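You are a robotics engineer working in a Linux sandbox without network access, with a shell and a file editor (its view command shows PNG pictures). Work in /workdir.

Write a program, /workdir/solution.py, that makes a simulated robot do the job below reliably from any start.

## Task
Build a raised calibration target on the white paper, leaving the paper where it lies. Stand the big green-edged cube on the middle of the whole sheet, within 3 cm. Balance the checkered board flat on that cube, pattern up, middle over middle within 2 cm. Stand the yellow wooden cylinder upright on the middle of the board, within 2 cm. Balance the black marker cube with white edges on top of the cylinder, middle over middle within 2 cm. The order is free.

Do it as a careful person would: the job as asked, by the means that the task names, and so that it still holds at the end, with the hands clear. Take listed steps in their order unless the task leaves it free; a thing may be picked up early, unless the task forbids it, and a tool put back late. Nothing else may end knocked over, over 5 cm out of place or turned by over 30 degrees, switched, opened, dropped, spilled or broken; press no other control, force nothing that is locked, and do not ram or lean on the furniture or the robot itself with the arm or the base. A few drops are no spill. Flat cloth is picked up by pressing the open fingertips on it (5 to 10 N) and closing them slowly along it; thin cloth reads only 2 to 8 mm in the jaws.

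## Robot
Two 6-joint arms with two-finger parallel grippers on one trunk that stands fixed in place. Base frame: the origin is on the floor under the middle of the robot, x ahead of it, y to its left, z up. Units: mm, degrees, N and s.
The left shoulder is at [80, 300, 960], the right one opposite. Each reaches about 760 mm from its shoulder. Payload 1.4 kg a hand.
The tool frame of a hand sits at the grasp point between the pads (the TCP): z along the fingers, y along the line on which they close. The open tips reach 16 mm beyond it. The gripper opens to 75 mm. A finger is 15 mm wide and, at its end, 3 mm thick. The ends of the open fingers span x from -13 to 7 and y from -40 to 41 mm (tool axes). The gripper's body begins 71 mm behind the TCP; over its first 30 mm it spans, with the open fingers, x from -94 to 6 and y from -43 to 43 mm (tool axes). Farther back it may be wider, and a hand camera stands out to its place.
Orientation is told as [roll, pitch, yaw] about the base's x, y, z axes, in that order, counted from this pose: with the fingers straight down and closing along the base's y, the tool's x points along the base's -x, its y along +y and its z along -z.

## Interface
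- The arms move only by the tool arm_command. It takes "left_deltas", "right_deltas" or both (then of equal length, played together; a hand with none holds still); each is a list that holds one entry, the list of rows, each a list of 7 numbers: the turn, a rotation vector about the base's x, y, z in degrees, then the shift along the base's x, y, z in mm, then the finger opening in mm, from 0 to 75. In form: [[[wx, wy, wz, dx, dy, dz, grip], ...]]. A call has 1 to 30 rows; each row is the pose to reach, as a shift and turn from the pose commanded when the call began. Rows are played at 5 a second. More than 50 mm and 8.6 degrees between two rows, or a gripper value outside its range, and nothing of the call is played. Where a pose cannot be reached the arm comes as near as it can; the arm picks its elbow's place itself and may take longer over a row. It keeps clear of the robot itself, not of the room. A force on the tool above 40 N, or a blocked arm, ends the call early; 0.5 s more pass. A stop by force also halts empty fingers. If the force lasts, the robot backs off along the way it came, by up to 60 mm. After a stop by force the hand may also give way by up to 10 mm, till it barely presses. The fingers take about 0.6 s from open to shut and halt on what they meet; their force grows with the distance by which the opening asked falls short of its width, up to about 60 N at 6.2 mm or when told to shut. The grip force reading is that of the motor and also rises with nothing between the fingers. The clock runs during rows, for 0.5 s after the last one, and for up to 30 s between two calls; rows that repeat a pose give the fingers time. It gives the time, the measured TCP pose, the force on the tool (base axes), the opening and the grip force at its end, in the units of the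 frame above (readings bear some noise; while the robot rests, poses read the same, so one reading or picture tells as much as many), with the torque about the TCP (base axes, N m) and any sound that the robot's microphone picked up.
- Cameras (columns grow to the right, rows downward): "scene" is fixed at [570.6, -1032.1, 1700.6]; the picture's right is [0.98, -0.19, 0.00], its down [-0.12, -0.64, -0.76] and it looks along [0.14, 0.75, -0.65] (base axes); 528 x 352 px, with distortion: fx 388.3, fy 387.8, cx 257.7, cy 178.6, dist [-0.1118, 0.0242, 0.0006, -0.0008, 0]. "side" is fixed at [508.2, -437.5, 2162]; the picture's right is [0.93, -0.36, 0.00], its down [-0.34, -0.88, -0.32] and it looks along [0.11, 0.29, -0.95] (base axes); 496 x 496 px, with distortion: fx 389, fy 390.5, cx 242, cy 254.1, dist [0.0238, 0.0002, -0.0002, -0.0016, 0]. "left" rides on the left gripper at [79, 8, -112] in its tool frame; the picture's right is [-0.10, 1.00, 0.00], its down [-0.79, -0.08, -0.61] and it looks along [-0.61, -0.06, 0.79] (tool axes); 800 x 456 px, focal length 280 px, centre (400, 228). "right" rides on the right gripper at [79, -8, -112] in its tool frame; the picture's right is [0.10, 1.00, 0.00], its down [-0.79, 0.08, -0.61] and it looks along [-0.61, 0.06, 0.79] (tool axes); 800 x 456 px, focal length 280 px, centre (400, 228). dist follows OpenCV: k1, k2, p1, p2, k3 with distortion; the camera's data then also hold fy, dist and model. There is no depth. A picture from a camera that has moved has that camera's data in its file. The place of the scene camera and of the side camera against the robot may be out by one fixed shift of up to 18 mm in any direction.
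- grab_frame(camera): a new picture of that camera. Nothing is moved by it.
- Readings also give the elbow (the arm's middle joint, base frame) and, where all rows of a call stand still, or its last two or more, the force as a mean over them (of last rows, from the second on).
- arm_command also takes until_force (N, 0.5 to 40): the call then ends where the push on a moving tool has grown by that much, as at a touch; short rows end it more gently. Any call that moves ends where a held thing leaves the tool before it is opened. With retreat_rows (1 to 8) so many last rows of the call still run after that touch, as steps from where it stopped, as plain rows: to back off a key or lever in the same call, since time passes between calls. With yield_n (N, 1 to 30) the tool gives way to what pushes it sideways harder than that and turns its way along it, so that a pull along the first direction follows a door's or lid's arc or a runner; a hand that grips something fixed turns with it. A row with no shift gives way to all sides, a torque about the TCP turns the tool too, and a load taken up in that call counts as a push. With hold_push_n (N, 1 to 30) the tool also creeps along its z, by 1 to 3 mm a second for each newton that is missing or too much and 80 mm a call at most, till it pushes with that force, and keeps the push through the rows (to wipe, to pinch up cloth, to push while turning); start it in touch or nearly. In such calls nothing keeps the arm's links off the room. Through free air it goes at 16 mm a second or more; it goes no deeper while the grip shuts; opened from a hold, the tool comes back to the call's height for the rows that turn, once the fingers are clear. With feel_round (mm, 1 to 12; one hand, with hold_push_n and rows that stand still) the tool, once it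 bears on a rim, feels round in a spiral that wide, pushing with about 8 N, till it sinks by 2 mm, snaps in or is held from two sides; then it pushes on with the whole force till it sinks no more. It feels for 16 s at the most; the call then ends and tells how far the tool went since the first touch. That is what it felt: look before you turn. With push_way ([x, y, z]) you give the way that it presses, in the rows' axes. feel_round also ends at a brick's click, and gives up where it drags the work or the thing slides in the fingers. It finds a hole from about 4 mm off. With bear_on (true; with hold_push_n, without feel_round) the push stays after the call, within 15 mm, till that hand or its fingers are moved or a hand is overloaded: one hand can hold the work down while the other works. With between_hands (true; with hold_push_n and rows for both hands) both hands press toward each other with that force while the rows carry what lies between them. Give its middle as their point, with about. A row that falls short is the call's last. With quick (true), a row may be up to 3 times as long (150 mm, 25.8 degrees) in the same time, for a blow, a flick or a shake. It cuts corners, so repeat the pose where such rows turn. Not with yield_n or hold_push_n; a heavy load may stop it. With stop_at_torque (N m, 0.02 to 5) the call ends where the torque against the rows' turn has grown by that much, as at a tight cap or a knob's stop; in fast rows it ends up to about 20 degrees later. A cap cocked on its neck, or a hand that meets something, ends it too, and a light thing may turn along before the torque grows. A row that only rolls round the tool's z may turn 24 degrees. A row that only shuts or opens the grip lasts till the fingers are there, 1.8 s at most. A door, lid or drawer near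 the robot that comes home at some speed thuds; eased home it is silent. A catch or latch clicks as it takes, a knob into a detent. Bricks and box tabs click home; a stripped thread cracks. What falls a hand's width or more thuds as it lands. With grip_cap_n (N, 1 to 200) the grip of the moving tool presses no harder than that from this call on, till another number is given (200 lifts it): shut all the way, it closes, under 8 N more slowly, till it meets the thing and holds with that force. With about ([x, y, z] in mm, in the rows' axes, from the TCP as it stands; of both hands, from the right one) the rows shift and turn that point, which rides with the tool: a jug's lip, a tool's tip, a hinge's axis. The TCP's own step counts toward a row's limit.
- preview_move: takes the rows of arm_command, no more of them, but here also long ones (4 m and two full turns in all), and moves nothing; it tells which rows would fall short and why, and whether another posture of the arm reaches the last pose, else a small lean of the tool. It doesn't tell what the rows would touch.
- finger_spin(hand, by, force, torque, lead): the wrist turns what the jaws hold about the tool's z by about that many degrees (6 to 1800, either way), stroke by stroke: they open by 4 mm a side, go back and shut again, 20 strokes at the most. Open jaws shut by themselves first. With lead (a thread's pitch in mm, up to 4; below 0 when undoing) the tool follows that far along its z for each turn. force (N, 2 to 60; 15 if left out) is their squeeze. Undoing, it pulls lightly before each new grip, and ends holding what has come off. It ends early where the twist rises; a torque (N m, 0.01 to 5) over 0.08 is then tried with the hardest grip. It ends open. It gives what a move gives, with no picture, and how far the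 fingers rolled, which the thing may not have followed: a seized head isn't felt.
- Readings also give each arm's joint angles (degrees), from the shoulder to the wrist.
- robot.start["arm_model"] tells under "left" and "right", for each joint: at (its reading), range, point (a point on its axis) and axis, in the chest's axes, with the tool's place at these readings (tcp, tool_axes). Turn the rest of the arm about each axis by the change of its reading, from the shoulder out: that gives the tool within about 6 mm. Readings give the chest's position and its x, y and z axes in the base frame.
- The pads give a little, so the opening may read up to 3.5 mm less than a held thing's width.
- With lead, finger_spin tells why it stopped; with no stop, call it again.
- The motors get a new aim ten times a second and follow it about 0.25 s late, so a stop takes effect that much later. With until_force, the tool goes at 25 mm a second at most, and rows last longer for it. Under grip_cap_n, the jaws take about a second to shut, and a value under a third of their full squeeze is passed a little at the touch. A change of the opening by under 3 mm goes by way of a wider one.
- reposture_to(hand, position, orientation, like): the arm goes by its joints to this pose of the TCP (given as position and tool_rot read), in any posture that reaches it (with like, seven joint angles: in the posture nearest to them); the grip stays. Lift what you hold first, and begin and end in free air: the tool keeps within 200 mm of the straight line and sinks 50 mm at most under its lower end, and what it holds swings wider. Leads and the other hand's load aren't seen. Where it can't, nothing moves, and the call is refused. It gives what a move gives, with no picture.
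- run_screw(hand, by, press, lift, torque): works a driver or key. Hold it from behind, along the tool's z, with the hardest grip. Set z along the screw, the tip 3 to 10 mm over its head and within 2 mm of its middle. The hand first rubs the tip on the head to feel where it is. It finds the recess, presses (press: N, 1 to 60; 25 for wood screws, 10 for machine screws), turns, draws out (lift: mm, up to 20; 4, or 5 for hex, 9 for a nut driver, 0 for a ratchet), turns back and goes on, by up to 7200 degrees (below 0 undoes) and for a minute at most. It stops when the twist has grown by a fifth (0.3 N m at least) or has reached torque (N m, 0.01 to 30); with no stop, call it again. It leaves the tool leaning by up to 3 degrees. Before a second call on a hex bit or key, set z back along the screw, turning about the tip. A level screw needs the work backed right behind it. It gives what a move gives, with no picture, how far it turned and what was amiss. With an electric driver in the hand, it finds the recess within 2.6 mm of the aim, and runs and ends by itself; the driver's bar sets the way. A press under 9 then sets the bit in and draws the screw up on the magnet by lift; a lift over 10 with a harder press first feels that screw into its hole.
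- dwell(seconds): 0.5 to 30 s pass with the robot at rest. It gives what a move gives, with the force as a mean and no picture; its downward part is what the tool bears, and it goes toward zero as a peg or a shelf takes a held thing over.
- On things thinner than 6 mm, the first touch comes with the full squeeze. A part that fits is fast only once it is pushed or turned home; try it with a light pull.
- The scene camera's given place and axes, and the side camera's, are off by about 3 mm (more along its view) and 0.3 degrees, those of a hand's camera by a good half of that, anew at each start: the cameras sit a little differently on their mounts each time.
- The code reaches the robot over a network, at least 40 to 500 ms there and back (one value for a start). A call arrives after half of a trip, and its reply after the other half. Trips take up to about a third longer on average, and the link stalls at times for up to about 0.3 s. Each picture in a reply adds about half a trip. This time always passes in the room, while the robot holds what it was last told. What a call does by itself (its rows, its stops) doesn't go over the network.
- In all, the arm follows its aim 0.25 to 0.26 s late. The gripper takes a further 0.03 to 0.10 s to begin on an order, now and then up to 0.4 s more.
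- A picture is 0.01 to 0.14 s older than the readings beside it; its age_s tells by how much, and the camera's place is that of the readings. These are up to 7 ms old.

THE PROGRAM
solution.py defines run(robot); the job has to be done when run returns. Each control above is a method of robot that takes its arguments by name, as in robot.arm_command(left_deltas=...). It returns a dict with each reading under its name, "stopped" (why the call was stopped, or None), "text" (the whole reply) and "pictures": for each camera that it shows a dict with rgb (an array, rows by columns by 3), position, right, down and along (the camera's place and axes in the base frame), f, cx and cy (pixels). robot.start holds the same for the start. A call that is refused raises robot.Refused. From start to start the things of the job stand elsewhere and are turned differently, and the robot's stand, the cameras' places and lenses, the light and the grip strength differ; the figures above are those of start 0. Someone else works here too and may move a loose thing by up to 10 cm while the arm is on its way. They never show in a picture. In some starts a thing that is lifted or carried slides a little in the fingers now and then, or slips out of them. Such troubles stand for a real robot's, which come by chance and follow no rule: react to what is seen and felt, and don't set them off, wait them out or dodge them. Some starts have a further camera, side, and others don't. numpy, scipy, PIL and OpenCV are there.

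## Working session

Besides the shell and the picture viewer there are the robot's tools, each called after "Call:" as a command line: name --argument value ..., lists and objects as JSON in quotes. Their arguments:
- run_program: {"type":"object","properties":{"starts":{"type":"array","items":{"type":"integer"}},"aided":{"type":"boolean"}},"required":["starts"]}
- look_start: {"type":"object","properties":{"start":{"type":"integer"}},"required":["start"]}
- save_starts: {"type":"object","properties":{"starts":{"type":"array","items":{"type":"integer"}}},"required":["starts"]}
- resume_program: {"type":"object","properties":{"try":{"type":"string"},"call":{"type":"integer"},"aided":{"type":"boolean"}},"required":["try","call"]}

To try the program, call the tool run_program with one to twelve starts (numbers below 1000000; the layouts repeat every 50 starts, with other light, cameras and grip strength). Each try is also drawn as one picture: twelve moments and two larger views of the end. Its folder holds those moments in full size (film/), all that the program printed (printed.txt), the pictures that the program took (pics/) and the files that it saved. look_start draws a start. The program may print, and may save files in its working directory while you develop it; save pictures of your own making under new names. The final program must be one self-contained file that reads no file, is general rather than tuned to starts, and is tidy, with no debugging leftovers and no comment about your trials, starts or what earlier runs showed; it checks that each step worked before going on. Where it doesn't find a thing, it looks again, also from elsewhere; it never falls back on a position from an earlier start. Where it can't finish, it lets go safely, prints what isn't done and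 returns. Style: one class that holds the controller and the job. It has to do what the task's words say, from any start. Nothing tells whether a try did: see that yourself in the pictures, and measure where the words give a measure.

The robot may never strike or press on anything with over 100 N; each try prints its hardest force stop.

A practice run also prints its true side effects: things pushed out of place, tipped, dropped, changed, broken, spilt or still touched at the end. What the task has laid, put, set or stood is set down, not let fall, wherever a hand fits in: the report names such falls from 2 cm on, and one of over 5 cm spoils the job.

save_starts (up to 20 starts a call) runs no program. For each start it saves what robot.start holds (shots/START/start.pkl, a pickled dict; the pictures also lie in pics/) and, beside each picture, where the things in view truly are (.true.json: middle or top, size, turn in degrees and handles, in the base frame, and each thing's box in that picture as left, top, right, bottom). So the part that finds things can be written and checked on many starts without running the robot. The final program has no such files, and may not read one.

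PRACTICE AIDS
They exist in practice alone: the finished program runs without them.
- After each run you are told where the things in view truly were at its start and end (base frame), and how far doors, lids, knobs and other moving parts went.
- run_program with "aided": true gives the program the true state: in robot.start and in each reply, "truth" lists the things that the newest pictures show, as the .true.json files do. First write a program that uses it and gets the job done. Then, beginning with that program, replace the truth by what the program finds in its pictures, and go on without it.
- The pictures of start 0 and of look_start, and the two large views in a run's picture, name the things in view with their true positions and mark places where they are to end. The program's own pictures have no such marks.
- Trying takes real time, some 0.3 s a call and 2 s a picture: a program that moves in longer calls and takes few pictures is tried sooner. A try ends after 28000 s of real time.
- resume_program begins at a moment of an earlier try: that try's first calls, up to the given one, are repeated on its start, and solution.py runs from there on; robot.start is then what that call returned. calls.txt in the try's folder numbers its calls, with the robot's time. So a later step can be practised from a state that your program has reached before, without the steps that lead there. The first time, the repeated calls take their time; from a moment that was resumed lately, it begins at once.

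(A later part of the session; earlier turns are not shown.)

```bash
cd /workdir/dev; tail -n 12 p1_geometry.py; head -n 26 p2_vision.py; echo ------; cat p3_sense.py
```

```text
    if name != "cylinder":
        return pose @ about("z", range(0, 360, 90))
    if tilt(pose) < 45:
        return pose @ about("z", range(0, 360, 8))
    return shift(pose[:3, 3]) @ np.array([about("z", bearing(pose[:3, 2]) + end) @ about("y", 90) @ about("z", spin)
                                          for end in (0, 180) for spin in (0, 180)])


def hook_pose(side, pitch, aside, gap):
    """Tool pose with the fingertips behind a side of the board, given by a frame at its foot."""
    behind = (SIZE["board"][2] - HOOK_HEIGHT) * np.tan(np.radians(pitch)) + gap
    return side @ shift([behind, aside, HOOK_HEIGHT]) @ pointing(0, pitch) @ shift(-FINGERTIP)

# ---------------------------------------------------------------- vision

# The picture channel in which a thing stands out from the bench, and those that hint at it.
OUTLINE_CHANNEL = {"board": "pale", "green": "green", "marker": "pale", "cylinder": "yellow",
                   "blue": "blue"}
BLOB_CHANNELS = {"paper": ["white"], "board": ["dark", "white"], "green": ["green"],
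                 "marker": ["dark", "pale"], "cylinder": ["yellow"], "blue": ["blue"]}
HUES = set(OUTLINE_CHANNEL.values())
LEAST_SLOPE, CLEAR_SLOPE, LEAST_CLIMB = 4.0, 15.0, 12.0
VENEER = 5.0  # So far down the bench's front has the colour of its top.

# The least error of a fitted pose, and the turns from which a search sets out.
FIT_FLOOR = {name: np.repeat(floor, 3) for name, floor in {
    "paper": (0.6, 0.3), "board": (0.4, 0.25), "green": (0.4, 0.5), "marker": (0.4, 0.5),
    "cylinder": (1.2, 2.0), "blue": (1.0, 1.5)}.items()}
RESTING_TURNS = {
    "paper": [about("z", range(0, 180, 30))], "board": [about("z", range(0, 360, 30))],
    "cylinder": [np.eye(4)[None], about("z", range(0, 180, 30)) @ about("y", 90)],
    **{name: [about("z", range(0, 90, 18))] for name in ("green", "marker", "blue")}}
# Steps that bring the board's squares onto themselves, and so can deceive a fit.
CHECKER_ALIASES = [shift([15 * i, 15 * j + 12 * flip, 0]) @ about("z", 180 * flip)
                   for i, j, flip in product(range(-2, 3), range(-2, 3), (0, 1))
                   if (i + j + flip) % 2 == 0 and abs(i) + abs(j) <= 2]


------


# ---------------------------------------------------------------- the controller and the job

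class TowerBuilder:
    """Finds the things, keeps the arms calibrated, and stacks the four layers."""

    def __init__(self, robot):
        self.robot = robot
        self.note(robot.start)
        self.command = dict(self.measured)
        self.opening = dict.fromkeys(SIDE, OPEN)
        self.sag = {hand: np.zeros(6) for hand in SIDE}
        self.mount = {hand: inverse(self.measured[hand]) @ picture_pose(robot.start["pictures"][hand])
                      for hand in SIDE}
        self.errors = {hand: np.zeros(len(ARM_SPREAD)) for hand in SIDE}
        self.covariance = np.diag(np.r_[ARM_SPREAD, ARM_SPREAD, np.ones(6 * len(SIZE))] ** 2)
        self.things = {}
        self.held = {}
        self.doubted = set()
        self.fallen = set()
        self.alarms = dict.fromkeys(SIZE, 0)
        self.edge = NEAREST_EDGE
        self.random = np.random.default_rng(0)
        self.unrest = 0.0
        self.relays = dict.fromkeys(LAYERS, 0)
        self.placings = dict.fromkeys(LAYERS, 0)
        self.failed_placings = 0

    # ------------------------------------------------------------ where the arms are

    def note(self, reply):
        self.reading = reply
        self.measured = {hand: read_pose(reply, hand) for hand in SIDE}

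    def joints(self, hand):
        return arm_joints(inverse(FOOT[hand]) @ self.measured[hand])

    def width(self, hand):
        return self.reading[f"{hand}_gripper_width"]

    def links(self, hand, joints, errors=None):
        """True poses of elbow, forearm's end, wrist and tool at these joint readings."""
        errors = self.errors[hand] if errors is None else errors
        foot = nudged(FOOT[hand], errors[BASE])
        return [foot @ frame for frame in arm_frames(joints + errors[ZEROS] + errors[PLAY])]

    def tool(self, hand):
        return self.links(hand, self.joints(hand))[-1]

    def camera(self, hand, joints, errors):
        return self.links(hand, joints, errors)[-1] @ nudged(self.mount[hand], errors[MOUNT])

    def joints_for(self, hand, tool):
        """The joint readings at which the tool truly has this pose."""
        errors = self.errors[hand]
        return arm_joints(inverse(nudged(FOOT[hand], errors[BASE])) @ tool) - errors[ZEROS] - errors[PLAY]

    # ------------------------------------------------------------ where the things are

    def scene(self):
        """The poses of all known things, those in a hand included."""
        return {**self.things, **{name: self.tool(hand) @ inverse(grip)
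                                  for hand, (name, grip) in self.held.items()}}

    def level_under(self, name, pose):
        """The height of what a thing at this pose rests on."""
        level = BENCH_Z
        for other, lower in self.things.items():
            probe = np.r_[pose[:2, 3], lower[2, 3]]
            if other != name and lower[2, 3] < pose[2, 3] - 20 and thing_distance(other, lower, probe) < 3:
                level = max(level, top_of(other, lower))
        return level

    def resting(self, name, pose):
        """The nearest pose in which the thing stands flat, or the cylinder lies, on what is under it."""
        pose = likest(name, pose, np.eye(4))
        if name == "cylinder" and tilt(pose) > 45:
            turn = about("z", bearing(pose[:3, 2])) @ about("y", 90)
        else:
            turn = about("z", bearing(pose[:3, 0]))
        return shift([*pose[:2, 3], self.level_under(name, pose) - bottom_of(name, turn)]) @ turn

    def forget(self, slot, spread):
        self.covariance[slot, :] = self.covariance[:, slot] = 0
        self.covariance[slot, slot] = np.diag(np.square(spread))

    def assume(self, name, pose, spread):
        self.things[name] = pose
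        self.forget(SLOT[name], spread)

    def loosen(self, hand, kept, fresh):
        """Lets the joints sit anew in their play: a part of the old error is kept, and fresh variance comes in."""
        start = SLOT[hand].start
        self.errors[hand][PLAY] *= kept
        play = slice(start + PLAY.start, start + PLAY.stop)
        self.covariance[play, :] *= kept
        self.covariance[:, play] *= kept
        self.covariance[play, play] += np.diag(ARM_SPREAD[PLAY] ** 2) * fresh

    def sensitivity(self, view, name, pose):
        """How the pose at which a thing is seen changes with the filter's state."""
        matrix = np.zeros((6, len(self.covariance)))
        matrix[:, SLOT[name]] = np.eye(6)
        matrix[:, SLOT[view["hand"]]] = -view["drift"]
        matrix[:3, SLOT[view["hand"]]] -= np.radians(
            np.cross(view["drift"][3:].T, pose[:3, 3] - view["pose"][:3, 3])).T
        return matrix

    def fuse(self, view, name, fit):
        """Kalman update with one fit; False if it does not agree with what is known."""
        pose = self.things[name]
        seen = step_between(pose, likest(name, fit["pose"], pose))
        ray = pose[:3, 3] - view["pose"][:3, 3]
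        noise = np.linalg.inv(fit["information"] + np.eye(6) * 1e-4) * 2 + np.diag(FIT_FLOOR[name] ** 2)
        noise[:3, :3] += np.outer(ray, ray) * (FIT_FLOOR[name][0] * 0.01) ** 2
        matrix = self.sensitivity(view, name, pose)
        weight = np.linalg.inv(matrix @ self.covariance @ matrix.T + noise)
        if seen @ weight @ seen > 28:
            return False
        gain = self.covariance @ matrix.T @ weight
        change, keep = gain @ seen, np.eye(len(gain)) - gain @ matrix
        self.covariance = keep @ self.covariance @ keep.T + gain @ noise @ gain.T
        for hand in SIDE:
            self.errors[hand] += change[SLOT[hand]]
        self.things = {other: nudged(pose, change[SLOT[other]]) for other, pose in self.things.items()}
        return True

    def adopt(self, view, name, fit):
        """Takes a fit as the new place of a thing: resting if that agrees, else as it is seen."""
        before = dict(self.things), self.covariance.copy()
        self.assume(name, self.resting(name, fit["pose"]), ANYWHERE_FLAT)
        for play in (0, 20):
            self.loosen(view["hand"], 1, play)
            if self.fuse(view, name, fit):
                return True
        if name != "paper" and convincing(fit, 0.9) and bottom_of(name, fit["pose"]) > BENCH_Z - 4:
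            self.assume(name, fit["pose"], ANYWHERE)
            return self.fuse(view, name, fit)
        self.things, self.covariance = before
        return False

    def expected_spread(self, view, name, pose, own):
        """Covariance of the pose at which a thing should appear, given its own spread."""
        matrix = self.sensitivity(view, name, pose)
        matrix[:, SLOT[name]] = 0
        return matrix @ self.covariance @ matrix.T + np.diag(np.square(own))

    def aliases(self, view, fit):
        """Fits of the board a square or two away from this one."""
        spread = self.expected_spread(view, "board", fit["pose"], [4, 4, 2, 2, 2, 3])
        return [fit_pose(view, "board", fit["pose"] @ step, spread, 4) for step in CHECKER_ALIASES]

    def track(self, view, name):
        """Fits a thing near the pose at which it is expected."""
        pose = self.things[name]
        spread = self.expected_spread(view, name, pose, [3, 3, 1, 1, 1, 3])
        scale = view["f"] / max(distance(pose, view["pose"]), 80)
        reach = 2.5 * scale * np.sqrt(np.diag(spread)[:3].max())
        fit = best_fit([fit_pose(view, name, pose, spread, pixels) for pixels in (4, max(reach, 9))], 0.7)
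        rival = best_fit(self.aliases(view, fit), 0.95) if name == "board" and fit and fit["share"] < 0.9 else None
        return rival if rival and rival["merit"] > fit["merit"] + 0.35 else fit

    def track_held(self, view, holder):
        """Fits a thing between the pads, where it can only slide or swivel. False if it is not seen."""
        (name, grip), tool = self.held[holder], self.tool(holder)
        pose = tool @ inverse(grip)
        if judge_pose(view, name, pose)["length"] < 50:
            return False
        axes = np.kron(np.eye(2), tool[:3, :3])
        firm = [4, 1.5, 4, 0.3, 0.3, 0.3] if holder == view["hand"] else [5, 4, 5, 1.5, 2, 1.5]
        spreads = [axes @ np.diag(np.square(firm) + [0, 0, 0, 0, swivel ** 2, 0]) @ axes.T for swivel in (0, 6)]
        best = None
        for slide in range(0, 31, 6):
            steps = {(x, 0, z, 0, 0, 0) for x, z in product(range(-slide, slide + 1, 6), repeat=2)
                     if max(abs(x), abs(z)) == slide}
            fits = [fit_pose(view, name, nudged(pose, axes @ step), spread, 9)
                    for step, spread in product(steps, spreads)]
            for fit in fits[1::2]:
                if fit:
                    fit["merit"] -= 0.15
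            best = best_fit([best, *fits], 0.7)
            if slide >= 6 and convincing(best, 0.85):
                break
        if best:
            self.held[holder] = name, inverse(likest(name, best["pose"], pose)) @ tool
        return best is not None

    def search(self, view, name):
        """Fits a thing to each patch of its colour, wherever it may have come to rest."""
        levels = [BENCH_Z] + [top_of(other, pose) for other, pose in self.things.items()
                              if other in LAYERS and name in LAYERS[LAYERS.index(other) + 1:][:2]]
        fits = []
        for level, turns, channel in product(levels, RESTING_TURNS[name], BLOB_CHANNELS[name]):
            for place in blob_middles(view, name, channel, level - bottom_of(name, turns[0])):
                if any(thing_distance(other, pose, place) < 5 for other, pose in view["things"].items()
                       if other not in (name, "paper")):
                    continue
                for guess in shift(place) @ turns:
                    spread = self.expected_spread(view, name, guess, [25, 25, 2, 2, 2, 15])
                    fits.append(fit_pose(view, name, guess, spread, 30))
        best = best_fit(fits, 0.4)
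        if best and name == "board":
            fits += self.aliases(view, best)
        best = best_fit(fits, 0.8)
        return best if best and part_in_sight(view, name, best["pose"]) > 0.6 else None

    def take_view(self, hand):
        """A new picture of a hand's camera, with the way its pose depends on the arm's errors."""
        picture = self.robot.grab_frame(camera=hand)["pictures"][hand]
        self.measured[hand] = picture_pose(picture) @ inverse(self.mount[hand])
        self.loosen(hand, 0.5, 3 if hand in self.held else 0.75)
        view = make_view(picture, self.mount[hand], self.width(hand))
        joints, errors = self.joints(hand), self.errors[hand]
        camera = self.camera(hand, joints, errors)
        view.update(hand=hand, pose=camera, drift=np.array(
            [step_between(camera, self.camera(hand, joints, errors + step)) * 10
             for step in np.eye(len(errors)) * 0.1]).T)
        mask_spheres(view, *self.spheres(OTHER[hand], self.joints(OTHER[hand]), self.width(OTHER[hand])))
        return view

    def look(self, hand, *wanted):
        """Takes a picture and updates all that it shows. Gives the names of the things seen."""
        view = self.take_view(hand)
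        joints, errors, wanted = self.joints(hand), self.errors[hand], {*wanted, *self.doubted}
        holders = {name: holder for holder, (name, _) in self.held.items()}
        seen = set()
        for name in sorted(SIZE, key=lambda name: (name in holders, name not in self.things)):
            view["pose"], view["things"] = self.camera(hand, joints, errors), self.scene()
            known = name in self.things
            fit = self.track(view, name) if known else None
            if name in holders:
                if self.track_held(view, holders[name]):
                    seen.add(name)
            elif fit and self.fuse(view, name, fit):
                seen.add(name)
            elif fit or not known or name in wanted or part_in_sight(view, name, self.things[name]) > 0.7:
                fit = best_fit([fit, self.search(view, name)], 0.8)
                if fit and self.adopt(view, name, fit):
                    seen.add(name)
                elif known and name not in self.doubted and self.alarms[name] < 3 \
                        and vacated(view, name, self.things[name]):
                    self.alarms[name] += 1
                    self.doubted.add(name)
        view["pose"], view["things"] = self.camera(hand, joints, errors), self.scene()
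        edge = find_front_edge(view) if seen - set(holders) and "board" in view["things"] else None
        if edge is not None and ("edge" in wanted or abs(edge - self.edge) < 8):
            self.edge = edge
            seen.add("edge")
        self.doubted -= seen
        return seen
```

```bash
cd /workdir/dev; cat p4_plan.py p5_move.py
```

```text
    # ------------------------------------------------------------ room to move

    def spheres(self, hand, joints, opening):
        """Middles and radii of spheres that cover hand and forearm."""
        _, forearm, wrist, tool = self.links(hand, joints)
        finger = FINGER_SPHERES + [0, opening / 2, 0, 0]
        parts = [(tool, np.vstack([finger, finger * [1, -1, 1, 1], BODY_SPHERES, CAMERA_SPHERE[hand]])),
                 (wrist, WRIST_SPHERES), (forearm, FOREARM_SPHERES)]
        return (np.concatenate([carry_points(frame, part[:, :3]) for frame, part in parts], axis=-2),
                np.concatenate([part[:, 3] for _, part in parts]))

    def world(self, hand, without=(), parked=False):
        """The obstacles for a hand: things by their names, and the other arm as a few big spheres."""
        other = OTHER[hand]
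        own = self.held.get(hand, [None])[0]
        world = {name: pose for name, pose in self.scene().items() if name not in (*without, own, "paper")}
        elbow, forearm, _, tool = self.links(other, PARKED[other] if parked else self.joints(other))
        world["arm"] = np.vstack([carry_points(frame, points) for frame, points in (
            (tool, HAND_OUTLINE), (forearm, FOREARM_SPHERES[:, :3]),
            (elbow, np.outer([-90, -180, -270], [0, 0, 1])))])
        return world

    def room(self, points, world):
        """The distance from each point to the nearest obstacle."""
        outside = np.stack([self.edge - points[..., 0], points[..., 2] - BENCH_Z], axis=-1)
        room = np.minimum(np.linalg.norm(np.maximum(outside, 0), axis=-1) + np.minimum(outside.max(axis=-1), 0),
                          box_distance(points - PLATFORM_MIDDLE, PLATFORM_HALF))
        if not room.size:
            return room
        low, high = points.reshape(-1, 3).min(axis=0), points.reshape(-1, 3).max(axis=0)
        for name, pose in world.items():
            for middle in pose if name == "arm" else [pose[:3, 3]]:
                if box_distance(middle - (low + high) / 2, (high - low) / 2) < 200:
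                    room = np.minimum(room, np.linalg.norm(points - middle, axis=-1) - ARM_BERTH if name == "arm"
                                      else thing_distance(name, pose, points))
        return room

    def clearance(self, hand, joints, opening, world):
        points, radii = self.spheres(hand, joints, opening)
        return (self.room(points, world) - radii).min(axis=-1)

    def ease(self, hand, stations, opening, world):
        """How well the hand can pass through these tool poses (first axis): 0 is the limit, 1 ample."""
        joints = self.joints_for(hand, np.asarray(stations))
        ease = joint_margin(joints).min(axis=0) / 6
        some = ease > 0
        ease[some] = np.minimum(ease[some], self.clearance(hand, joints[:, some], opening, world).min(axis=0) / 12)
        return np.minimum(ease, 1) + 0.04 * np.clip(ease, 0, 4)

    def grip_ease(self, hand, name, tools, world):
        """The ease of taking or leaving a thing at these tool poses."""
        stations = tools, tools @ rise(-BACK_OFF), rise(LIFT) @ tools
        return self.ease(hand, stations, APPROACH_WIDTH[name], world)

    # ------------------------------------------------------------ choosing grips

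    def pick_options(self, hand, name, pose, grips, world):
        """For each grip, the ease of the best way to take the thing with it, and that tool pose."""
        if name == "board":
            tools = pose @ grips
            level = np.cross([0, 0, 1], tools[:, :3, 2])
            dips = np.array([0, 7, 14, 21])
            turns = Rotation.from_rotvec(np.multiply.outer(dips, level).reshape(-1, 3), degrees=True)
            tools = np.tile(tools, (len(dips), 1, 1, 1))
            tools[..., :3, :3] = turns.as_matrix().reshape(len(dips), -1, 3, 3) @ tools[..., :3, :3]
            extra, firmness = 0.008 * dips[:, None], np.inf
        else:
            # The closing jaws turn a lying cylinder straight, so they may meet it askew.
            frames = alike_frames(name, pose)
            skews = [0, -10, 10, -20, 20, -30, 30] if name == "cylinder" and tilt(frames[0]) > 45 else [0]
            askew = np.array([nudged(frame, [0, 0, 0, 0, 0, skew]) for frame in frames for skew in skews])
            tools = askew[:, None] @ grips
            extra = 0.006 * np.tile(np.abs(skews), len(frames))[:, None]
            # A shallow grip reaches farther but holds less well, so it never counts as easy.
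            firmness = 0.2 - thing_distance(name, np.eye(4), grips[:, :3, 3]) / 16
        ease = self.grip_ease(hand, name, tools, world) - extra
        return np.minimum(ease.max(axis=0), firmness), tools[ease.argmax(axis=0), np.arange(len(grips))]

    def place_options(self, hand, name, targets, grips, world):
        """For each grip, the ease of the best of these target poses, and that pose."""
        room, points = np.full(len(targets), np.inf), carry_points(targets, skin(name))
        for other, pose in world.items():
            if other != "arm":
                under = (other == SUPPORT[name]) & (targets[:, 2, 3] > top_of(other, pose) + 5)
                room = np.minimum(room, np.where(under, np.inf, thing_distance(other, pose, points).min(axis=1)))
        ease = self.grip_ease(hand, name, targets[:, None] @ grips, world)
        ease = np.where(room[:, None] < 14, np.minimum(ease, (room[:, None] - 4) / 12), ease)
        return ease.max(axis=0), targets[ease.argmax(axis=0)]

    def tower_targets(self, name):
        """The poses, in every turn, that a layer may have in the tower."""
        lower = ("paper",) + LAYERS[:LAYERS.index(name)]
        base = [each for each in lower if each == "paper" or self.offset(each) < np.inf][-1]
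        place = self.things[base][:2, 3]
        if base == "paper":
            way = min((foot[:2, 3] - place for foot in FOOT.values()), key=np.linalg.norm)
            place = place + way * np.clip(np.linalg.norm(way) - 675, 0, 17) / np.linalg.norm(way)
        return standing(name, place, np.arange(0, 360, 8), BENCH_Z + sum(SIZE[each][2] for each in lower))

    def free_spots(self, name, keep_off=()):
        """Places on the bare bench where a cube or the cylinder can be left."""
        spots = np.array(list(product(self.edge + np.array([50, 90, 140, 200]), range(-400, 330, 45), [BENCH_Z])))
        for other, pose in self.things.items():
            if other != name:
                level = np.column_stack([spots[:, :2], np.full(len(spots), pose[2, 3])])
                spots = spots[thing_distance(other, pose, level) > (40 if other == "paper" else 70)]
        for point in keep_off:
            spots = spots[np.linalg.norm(spots + [0, 0, 40] - point, axis=1) > 90]
        return spots

    def spare_places(self, name):
        """Poses in which a layer can be left beside the tower; the board must overhang the edge."""
        if name == "board":
            spots, turns = [(self.edge + FOOTHOLD, y, BENCH_Z) for y in range(-400, 401, 40)], range(0, 360, 90)
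        else:
            spots, turns = self.free_spots(name), range(0, 360, 30)
        return np.concatenate([standing(name, spot, turns, BENCH_Z) for spot in spots])

    def plan_move(self, name, pose, targets, without=()):
        """The best hand and grip to bring a thing from a pose to one of the targets."""
        plans = [{"ease": -1.0, "merit": -9.0}]
        grips, costs = GRIPS[name]
        for hand in SIDE:
            world = self.world(hand, (name, *without), parked=True)
            pick, tools = self.pick_options(hand, name, pose, grips, world)
            some = np.flatnonzero(pick > 0)
            if len(some):
                place, goals = self.place_options(hand, name, targets, grips[some], world)
                ease = np.minimum(pick[some], place)
                merit = ease + 0.1 * (pick[some] + place) - costs[some] - (ease < LEAST_EASE)
                merit += self.random.normal(0, self.unrest, len(some))
                best = merit.argmax()
                tool, grip = tools[some[best]], grips[some[best]]
                plans.append({"ease": ease[best], "merit": merit[best], "hand": hand, "name": name, "tool": tool,
                              "grip": grip, "targets": targets, "stations": [tool, goals[best] @ grip]})
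        return max(plans, key=lambda plan: plan["merit"])

    def plan_relay(self, name, without=(), keep_off=()):
        """A move to the free spot and turn from which a thing can best go on to the tower."""
        pose, spots, grips = self.things[name], self.free_spots(name, keep_off), GRIPS[name][0]
        lying = tilt(likest(name, pose, np.eye(4))) > 45
        plans = [{"ease": -1.0, "merit": -9.0}]
        for turns in RESTING_TURNS[name][:1 + lying] if len(spots) else []:
            frames = np.array([alike_frames(name, rise(-bottom_of(name, turn)) @ turn) for turn in turns])
            frames = shift(spots)[:, None, None] @ frames[:, ::2 if frames.shape[1] > 4 else 1]
            legs = np.full((2, len(spots), len(turns)), -1.0)
            for hand in SIDE:
                world = self.world(hand, (name, *without), parked=True)
                ends = (self.pick_options(hand, name, pose, grips, world)[0],
                        self.place_options(hand, name, self.tower_targets(name), grips, world)[0])
                for leg, end in zip(legs, ends):
                    some = np.flatnonzero(end > max(0.7 * end.max(), 0))
                    for index in some[::len(some) // 14 + 1]:
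                        ease = self.grip_ease(hand, name, frames @ grips[index], world).max(axis=-1)
                        np.maximum(leg, np.minimum(ease, end[index]), out=leg)
            merit = legs.min(axis=0) + 0.1 * legs.sum(axis=0) + 0.0005 * np.minimum(spots[:, :1] - self.edge, 100)
            merit -= 0.0002 * np.linalg.norm(spots - pose[:3, 3], axis=1)[:, None]
            best = np.unravel_index(merit.argmax(), merit.shape)
            plan = self.plan_move(name, pose, alike_frames(name, frames[best][0]), without)
            onward = self.plan_move(name, frames[best][0], self.tower_targets(name), without)
            plans.append({**plan, "ease": min(plan["ease"], onward["ease"]), "merit": merit[best], "relay": True})
        return max(plans, key=lambda plan: plan["merit"])

    def plan_pull(self, without=()):
        """The best stroke to draw the board over the front edge, with the fingertips behind its far side."""
        pose = self.things["board"]
        sides = pose @ about("z", range(0, 360, 90)) @ shift([(75, 0, -9), (55, 0, -9)] * 2)
        start = sides[sides[:, 0, 0].argmax()]
        end = shift([self.edge + FOOTHOLD + np.linalg.norm((inverse(pose) @ start)[:2, 3]), pose[1, 3], BENCH_Z])
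        goal = end @ inverse(start) @ pose
        onward = self.plan_move("board", goal, self.tower_targets("board"), without)
        sweep = carry_points(straight_line(pose, goal, 15), skin("board")[1::2])
        choices = np.array(list(product(range(10, 56, 3), (0, -15, 15))))
        plans = []
        for hand in SIDE:
            world = self.world(hand, ("board", *without), parked=True)
            strokes = np.array([[hook_pose(side, *choice, gap) for choice in choices]
                                for side, gap in ((start, HOOK_GAP), (end, 0))])
            ease = self.ease(hand, np.vstack([rise(7) @ strokes, rise(HOOK_LIFT) @ strokes]), OPEN, world)
            ease = np.minimum(ease, min(onward["ease"] + 0.2, self.room(sweep, world).min() / 10))
            merit = ease - 0.004 * choices[:, 0] - 0.005 * np.abs(choices[:, 1])
            best = merit.argmax()
            plans.append({"ease": ease[best], "merit": merit[best], "hand": hand, "name": "board",
                          "stroke": strokes[:, best], "swept": sweep.reshape(-1, 3),
                          "stations": [*strokes[:, best], *onward.get("stations", [])]})
        return max(plans, key=lambda plan: plan["merit"])

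    def ease_to_beat(self, plan, name):
        """What a detour has to promise against a plan; if the plan will do, more with each relay of the thing."""
        return plan["ease"] + 0.1 + 0.3 * self.relays[name] * (plan["ease"] >= LEAST_EASE)

    def plan_layer(self, name, without=()):
        """The next step that brings a layer nearer to its place."""
        pose = self.things[name]
        plan = self.plan_move(name, pose, self.tower_targets(name), without)
        if plan["ease"] > 0.7:
            return plan
        if name != "board":
            detour = self.plan_relay(name, without)
        elif pose[0, 3] > self.edge + FOOTHOLD + 3 and pose[2, 3] < BENCH_Z + 14:
            detour = self.plan_pull(without)
        else:
            return plan
        return detour if detour["ease"] > self.ease_to_beat(plan, name) else plan

    def plan_step(self, name):
        """As plan_layer, but a layer that rests on this one or is in the way is moved aside first."""
        if self.burden(name):
            while self.burden(name):
                name = self.burden(name)
            return {**self.plan_move(name, self.things[name], self.spare_places(name)), "relay": True}
        plan = self.plan_layer(name)
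        later = LAYERS[LAYERS.index(name) + 1:]
        blockers = [(other,) for other in later if other != "board"] + [("cylinder", "marker")] * (len(later) > 1)
        for without in blockers if plan["ease"] < 0.6 else []:
            freed = self.plan_layer(name, without)
            if freed["ease"] > max(self.ease_to_beat(plan, without[0]) + 0.2, 0.3):
                keep_off = [*carry_points(np.array(freed["stations"]), HAND_OUTLINE).reshape(-1, 3),
                            *freed.get("swept", [])]
                clearing = self.plan_relay(without[0], keep_off=keep_off)
                if clearing["ease"] > 0.2:
                    return clearing
        return plan

    # ------------------------------------------------------------ choosing viewpoints and routes

    def viewpoint(self, hand, point):
        """Joint angles from which the hand's camera sees a point well, and what that view costs."""
        outward = bearing(point - FOOT[hand][:3, 3])
        turn, pitch, reach = np.array(list(product(range(-60, 61, 15), range(0, 81, 8), (200, 250, 310, 390, 490)))).T
        tools = pointing(outward + turn, pitch)
        cameras = point - reach[:, None] * (tools[:, :3, :3] @ SIGHT)
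        tools[:, :3, 3] = cameras - tools[:, :3, :3] @ self.mount[hand][:3, 3]
        joints, world = self.joints_for(hand, tools), self.world(hand)
        points, radii = self.spheres(hand, joints, OPEN)
        height = (points[..., 2] - radii).min(axis=1) - BENCH_Z
        room = (self.room(points, world) - radii).min(axis=1)
        rays = point + np.linspace(0.4, 1, 7)[:, None, None] * (cameras - point)
        cost = (reach / 250 + (pitch / 55) ** 2 + np.abs(turn) / 200
                + np.abs(joints - self.joints(hand)).max(axis=1) / 200
                + 2 * (self.room(rays, world).min(axis=0) < 25) + self.random.normal(0, 8 * self.unrest, len(turn)))
        cost[(joint_margin(joints) < 3) | (height < 100) | (room < 45)] = np.inf
        return joints[cost.argmin()], cost.min()

    def overhead(self, hand, tool):
        """Joint angles high over a tool pose, but no higher than the way down to it is free."""
        joints = within_limits(self.joints_for(hand, rise(np.arange(0, 61, 10)) @ tool))
        room = self.clearance(hand, joints, self.width(hand), self.world(hand))
        return joints[np.minimum.accumulate(room) >= min(room[0], 12) - 2][-1]

    def laden_clearance(self, hand, joints, world):
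        """The clearance of the hand and of what it holds."""
        room = self.clearance(hand, joints, self.width(hand), world)
        if hand in self.held:
            name, grip = self.held[hand]
            poses = self.links(hand, joints)[-1] @ inverse(grip)
            room = np.minimum(room, self.room(carry_points(poses, skin(name)), world).min(axis=-1))
        return room

    def low_way(self, hand, start, goal):
        """Stops along the direct way, as low as there is room, so that a held thing has little way to fall."""
        tools, lifts = self.links(hand, np.linspace(start, goal, 20))[-1], np.arange(180, -240, -5)
        world = self.world(hand)
        del world["arm"]
        room = self.laden_clearance(hand, self.joints_for(hand, rise(lifts)[:, None] @ tools), world)
        floor = tools[:, 2, 3] + lifts[(room < BERTH).argmax(axis=0)] + 8
        apart = np.linalg.norm(tools[:, None, :2, 3] - tools[:, :2, 3], axis=-1)
        floor = (floor - 1.2 * np.maximum(apart - 20, 0)).max(axis=1)
        heights = np.minimum(np.maximum.accumulate(floor), np.maximum.accumulate(floor[::-1])[::-1])
        return within_limits(self.joints_for(hand, rise(heights - tools[:, 2, 3]) @ tools))

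    def route(self, hand, goal):
        """A free joint path to the goal, or None: direct or low if that keeps clear, else higher or nearer the body."""
        start, world = self.joints(hand), self.world(hand)
        ends = self.links(hand, np.array([start, goal]))[-1]
        inward = FOOT[hand][:3, 3] - ends[:, :3, 3]
        inward *= [1, 1, 0] / np.linalg.norm(inward[:, :2], axis=1)[:, None]
        detours = [within_limits(self.joints_for(hand, shift(inward * back + [0, 0, up]) @ ends))
                   for back in (0, 70, 160) for up in (25, 55, 100, 160, 230)]
        options = [[]] + detours + [[PARKED[hand]]] + [[a, PARKED[hand], b] for a, b in detours[2::5]]
        if hand in self.held:
            options.insert(1, self.low_way(hand, start, goal))
        best, best_slack = None, -np.inf
        for stops in options:
            path = joint_path(start, *stops, goal)
            tools, room = self.links(hand, path)[-1], self.laden_clearance(hand, path, world)
            gone = np.r_[0, np.linalg.norm(np.diff(tools[:, :3, 3], axis=0), axis=1).cumsum()]
            wanted = np.minimum(np.minimum(room[0] + 0.1 * gone, room[-1] + 0.1 * (gone[-1] - gone)), BERTH)
            slack = (room - wanted).min()
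            if slack > -3:
                return path
            if slack > best_slack and room.min() > min(5, room[0] - 1, room[-1] - 1):
                best, best_slack = path, slack
        return best

    # ------------------------------------------------------------ moving

    def play(self, hand, poses, openings):
        """Sends poses (as the arm reads them) and finger openings as one call. Gives what went wrong, if anything."""
        rows = [[*map(float, np.roll(step_between(self.command[hand], pose), 3)), float(opening)]
                for pose, opening in zip(poses, openings)]
        try:
            self.note(self.robot.arm_command(**{f"{hand}_deltas": [rows]}))
        except self.robot.Refused as refusal:
            return f"was refused a move ({refusal})"
        self.command[hand], self.opening[hand] = poses[-1], openings[-1]
        trouble = self.reading["stopped"] or ("fell short" if "out of reach" in self.reading["text"] else None)
        if trouble:
            # The robot now counts on from about where the hand is; a load has drawn it down since.
            joints, lag = self.joints(hand), joint_lag(self.joints(hand))
            self.sag[hand] *= hand in self.held and self.holds(hand, self.held[hand][0])
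            drop = self.sag[hand] - np.clip(self.sag[hand], -lag, lag)
            self.command[hand] = FOOT[hand] @ arm_frames(joints + drop)[-1]
            self.restate(hand, self.command[hand])
        return trouble

    def restate(self, hand, pose):
        """Commands a nearby pose outright, not as a step, so that robot and program agree on it again."""
        turn = Rotation.from_matrix((pose @ FINGERS_DOWN)[:3, :3]).as_euler("xyz", degrees=True)
        try:
            self.note(self.robot.reposture_to(hand=hand, position=pose[:3, 3].tolist(), orientation=turn.tolist(),
                                              like=list(self.reading[f"{hand}_joint angles"])))
        except self.robot.Refused:
            return
        self.command[hand] = self.measured[hand] if self.reading["stopped"] else pose

    def joint_aims(self, hand, path, bearing_load):
        """The commands that drive the arm along a joint path, and those that just keep it at each point.

        The first lead each joint by its lag and by its sag under the load; on a short way, a joint
        that is seen to trail farther keeps that lead. The second let friction bear a part of a
        heavy load, as the robot takes too wide a gap at the end of a call for a blocked arm.
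        """
        first = arm_joints(inverse(FOOT[hand]) @ self.command[hand])
        lead, lag = first - self.sag[hand] - path[0], joint_lag(path[-1])
        most = lag + (1.2 if np.abs(path - path[0]).max() < 20 else 0)
        low, high = np.clip(lead, -most, -lag), np.clip(lead, lag, most)
        sags = load_sag(path, *self.held[hand]) if bearing_load and hand in self.held else 0 * path
        driving = [first]
        for before, joints, sag in zip(path, path[1:], sags[1:]):
            lead = np.clip(lead + 8 * (joints - before), low, high)
            driving.append(joints + lead + sag)
        self.sag[hand] = sags[-1]
        heavy = (np.abs(sags) > lag) & (np.abs(sags).sum(axis=1, keepdims=True) > 3.5)
        keeping = np.where(heavy, path + sags - 0.9 * lag * np.sign(sags), driving)
        return np.clip([driving, keeping], JOINT_LOW + 0.3, JOINT_HIGH - 0.3)

    def follow(self, hand, path, speed, bearing_load=True):
        """Moves along a joint path, starting and ending gently, and lets the arm come to rest."""
        aims = self.joint_aims(hand, path, bearing_load)
        poses = arm_frames(aims[0])[-1]
        steps = np.array([step_between(a, b) for a, b in zip(poses, poses[1:])])
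        rows = np.max([np.linalg.norm(steps[:, :3], axis=1) / speed,
                       np.linalg.norm(steps[:, 3:], axis=1) / (2 + speed / 8),
                       np.abs(np.diff(aims[0], axis=0)).max(axis=1) / (2 + speed / 6)], axis=0)
        rows = np.r_[0, rows.cumsum()]
        count = int(rows[-1]) + 3
        pace = np.minimum(np.minimum(np.arange(count) + 1, count - np.arange(count)) / 3, 1)
        pace = np.r_[pace, 0, 0].cumsum()
        aims = np.apply_along_axis(lambda angles: np.interp(pace / pace[-1] * rows[-1], rows, angles), 1, aims)
        driving, keeping = FOOT[hand] @ arm_frames(aims)[-1]
        for part in np.array_split(range(len(driving)), len(driving) // 29 + 1):
            poses = [*driving[part], keeping[part[-1]]]
            trouble = self.play(hand, poses, [self.opening[hand]] * len(poses))
            if trouble and "blocked" in trouble and hand in self.held:
                # Sag under a load can pass for a block; the arm is free if it gets there after all.
                self.restate(hand, driving[part[-1]])
                trouble = trouble if distance(self.measured[hand], poses[-1]) > 45 else None
            if trouble:
                raise RuntimeError(f"the {hand} hand {trouble}")

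    def travel(self, hand, goal, may_clear=True):
        """Goes through free air; the other hand makes way if it has to."""
        path = self.route(hand, goal)
        if path is None and may_clear and OTHER[hand] not in self.held:
            self.travel(OTHER[hand], PARKED[OTHER[hand]], may_clear=False)
            path = self.route(hand, goal)
        if path is None:
            raise RuntimeError(f"no free way for the {hand} hand")
        self.follow(hand, path, CARRYING if hand in self.held else FAST)

    def glide(self, hand, tool, speed, bearing_load=True):
        """Moves the tool in a straight line."""
        path = self.joints_for(hand, straight_line(self.tool(hand), tool, 3))
        self.follow(hand, np.vstack([self.joints(hand), within_limits(path[1:])]), speed, bearing_load)

    def glide_exactly(self, hand, tool, speed, tolerance=2.5):
        """Glides and corrects until the tool is there."""
        for _ in range(4):
            self.glide(hand, tool, speed)
            miss = step_between(self.tool(hand), tool)
            if np.linalg.norm(miss[:3]) > 15:
                raise RuntimeError(f"the {hand} hand is held up")
            if np.linalg.norm(miss[:3]) < tolerance and np.linalg.norm(miss[3:]) < 1.5:
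                return

    def set_fingers(self, hand, *openings):
        """Takes the fingers through these openings; if the call is cut short, straight to the last."""
        for rows in (openings, openings[-1:] * 4):
            trouble = self.play(hand, [self.command[hand]] * len(rows), rows)
            if not trouble:
                return
        raise RuntimeError(f"the {hand} hand {trouble}")

    def withdraw(self, hand):
        """Opens an empty hand and takes it out from among the things, backward or upward."""
        if self.opening[hand] == 0:
            self.set_fingers(hand, *np.linspace(self.width(hand), 50, 5).clip(0, OPEN)[1:])
        world, tool = self.world(hand), self.tool(hand)
        if self.clearance(hand, self.joints(hand), self.width(hand), world) < 25:
            ends = [rise(up) @ tool @ rise(-back) for up, back in ((0, BACK_OFF), (BACK_OFF, 0), (30, 30))]
            ways = np.array([[nudged(tool, step_between(tool, end) * part) for end in ends]
                             for part in np.linspace(0.2, 1, 5)])
            ease = np.mean([self.ease(hand, [stations], self.width(hand), world) for stations in ways], axis=0)
            self.glide(hand, ends[ease.argmax()], SLOW)

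    def park(self, hand):
        if np.abs(self.joints(hand) - PARKED[hand]).max() > 4:
            self.travel(hand, PARKED[hand])
```

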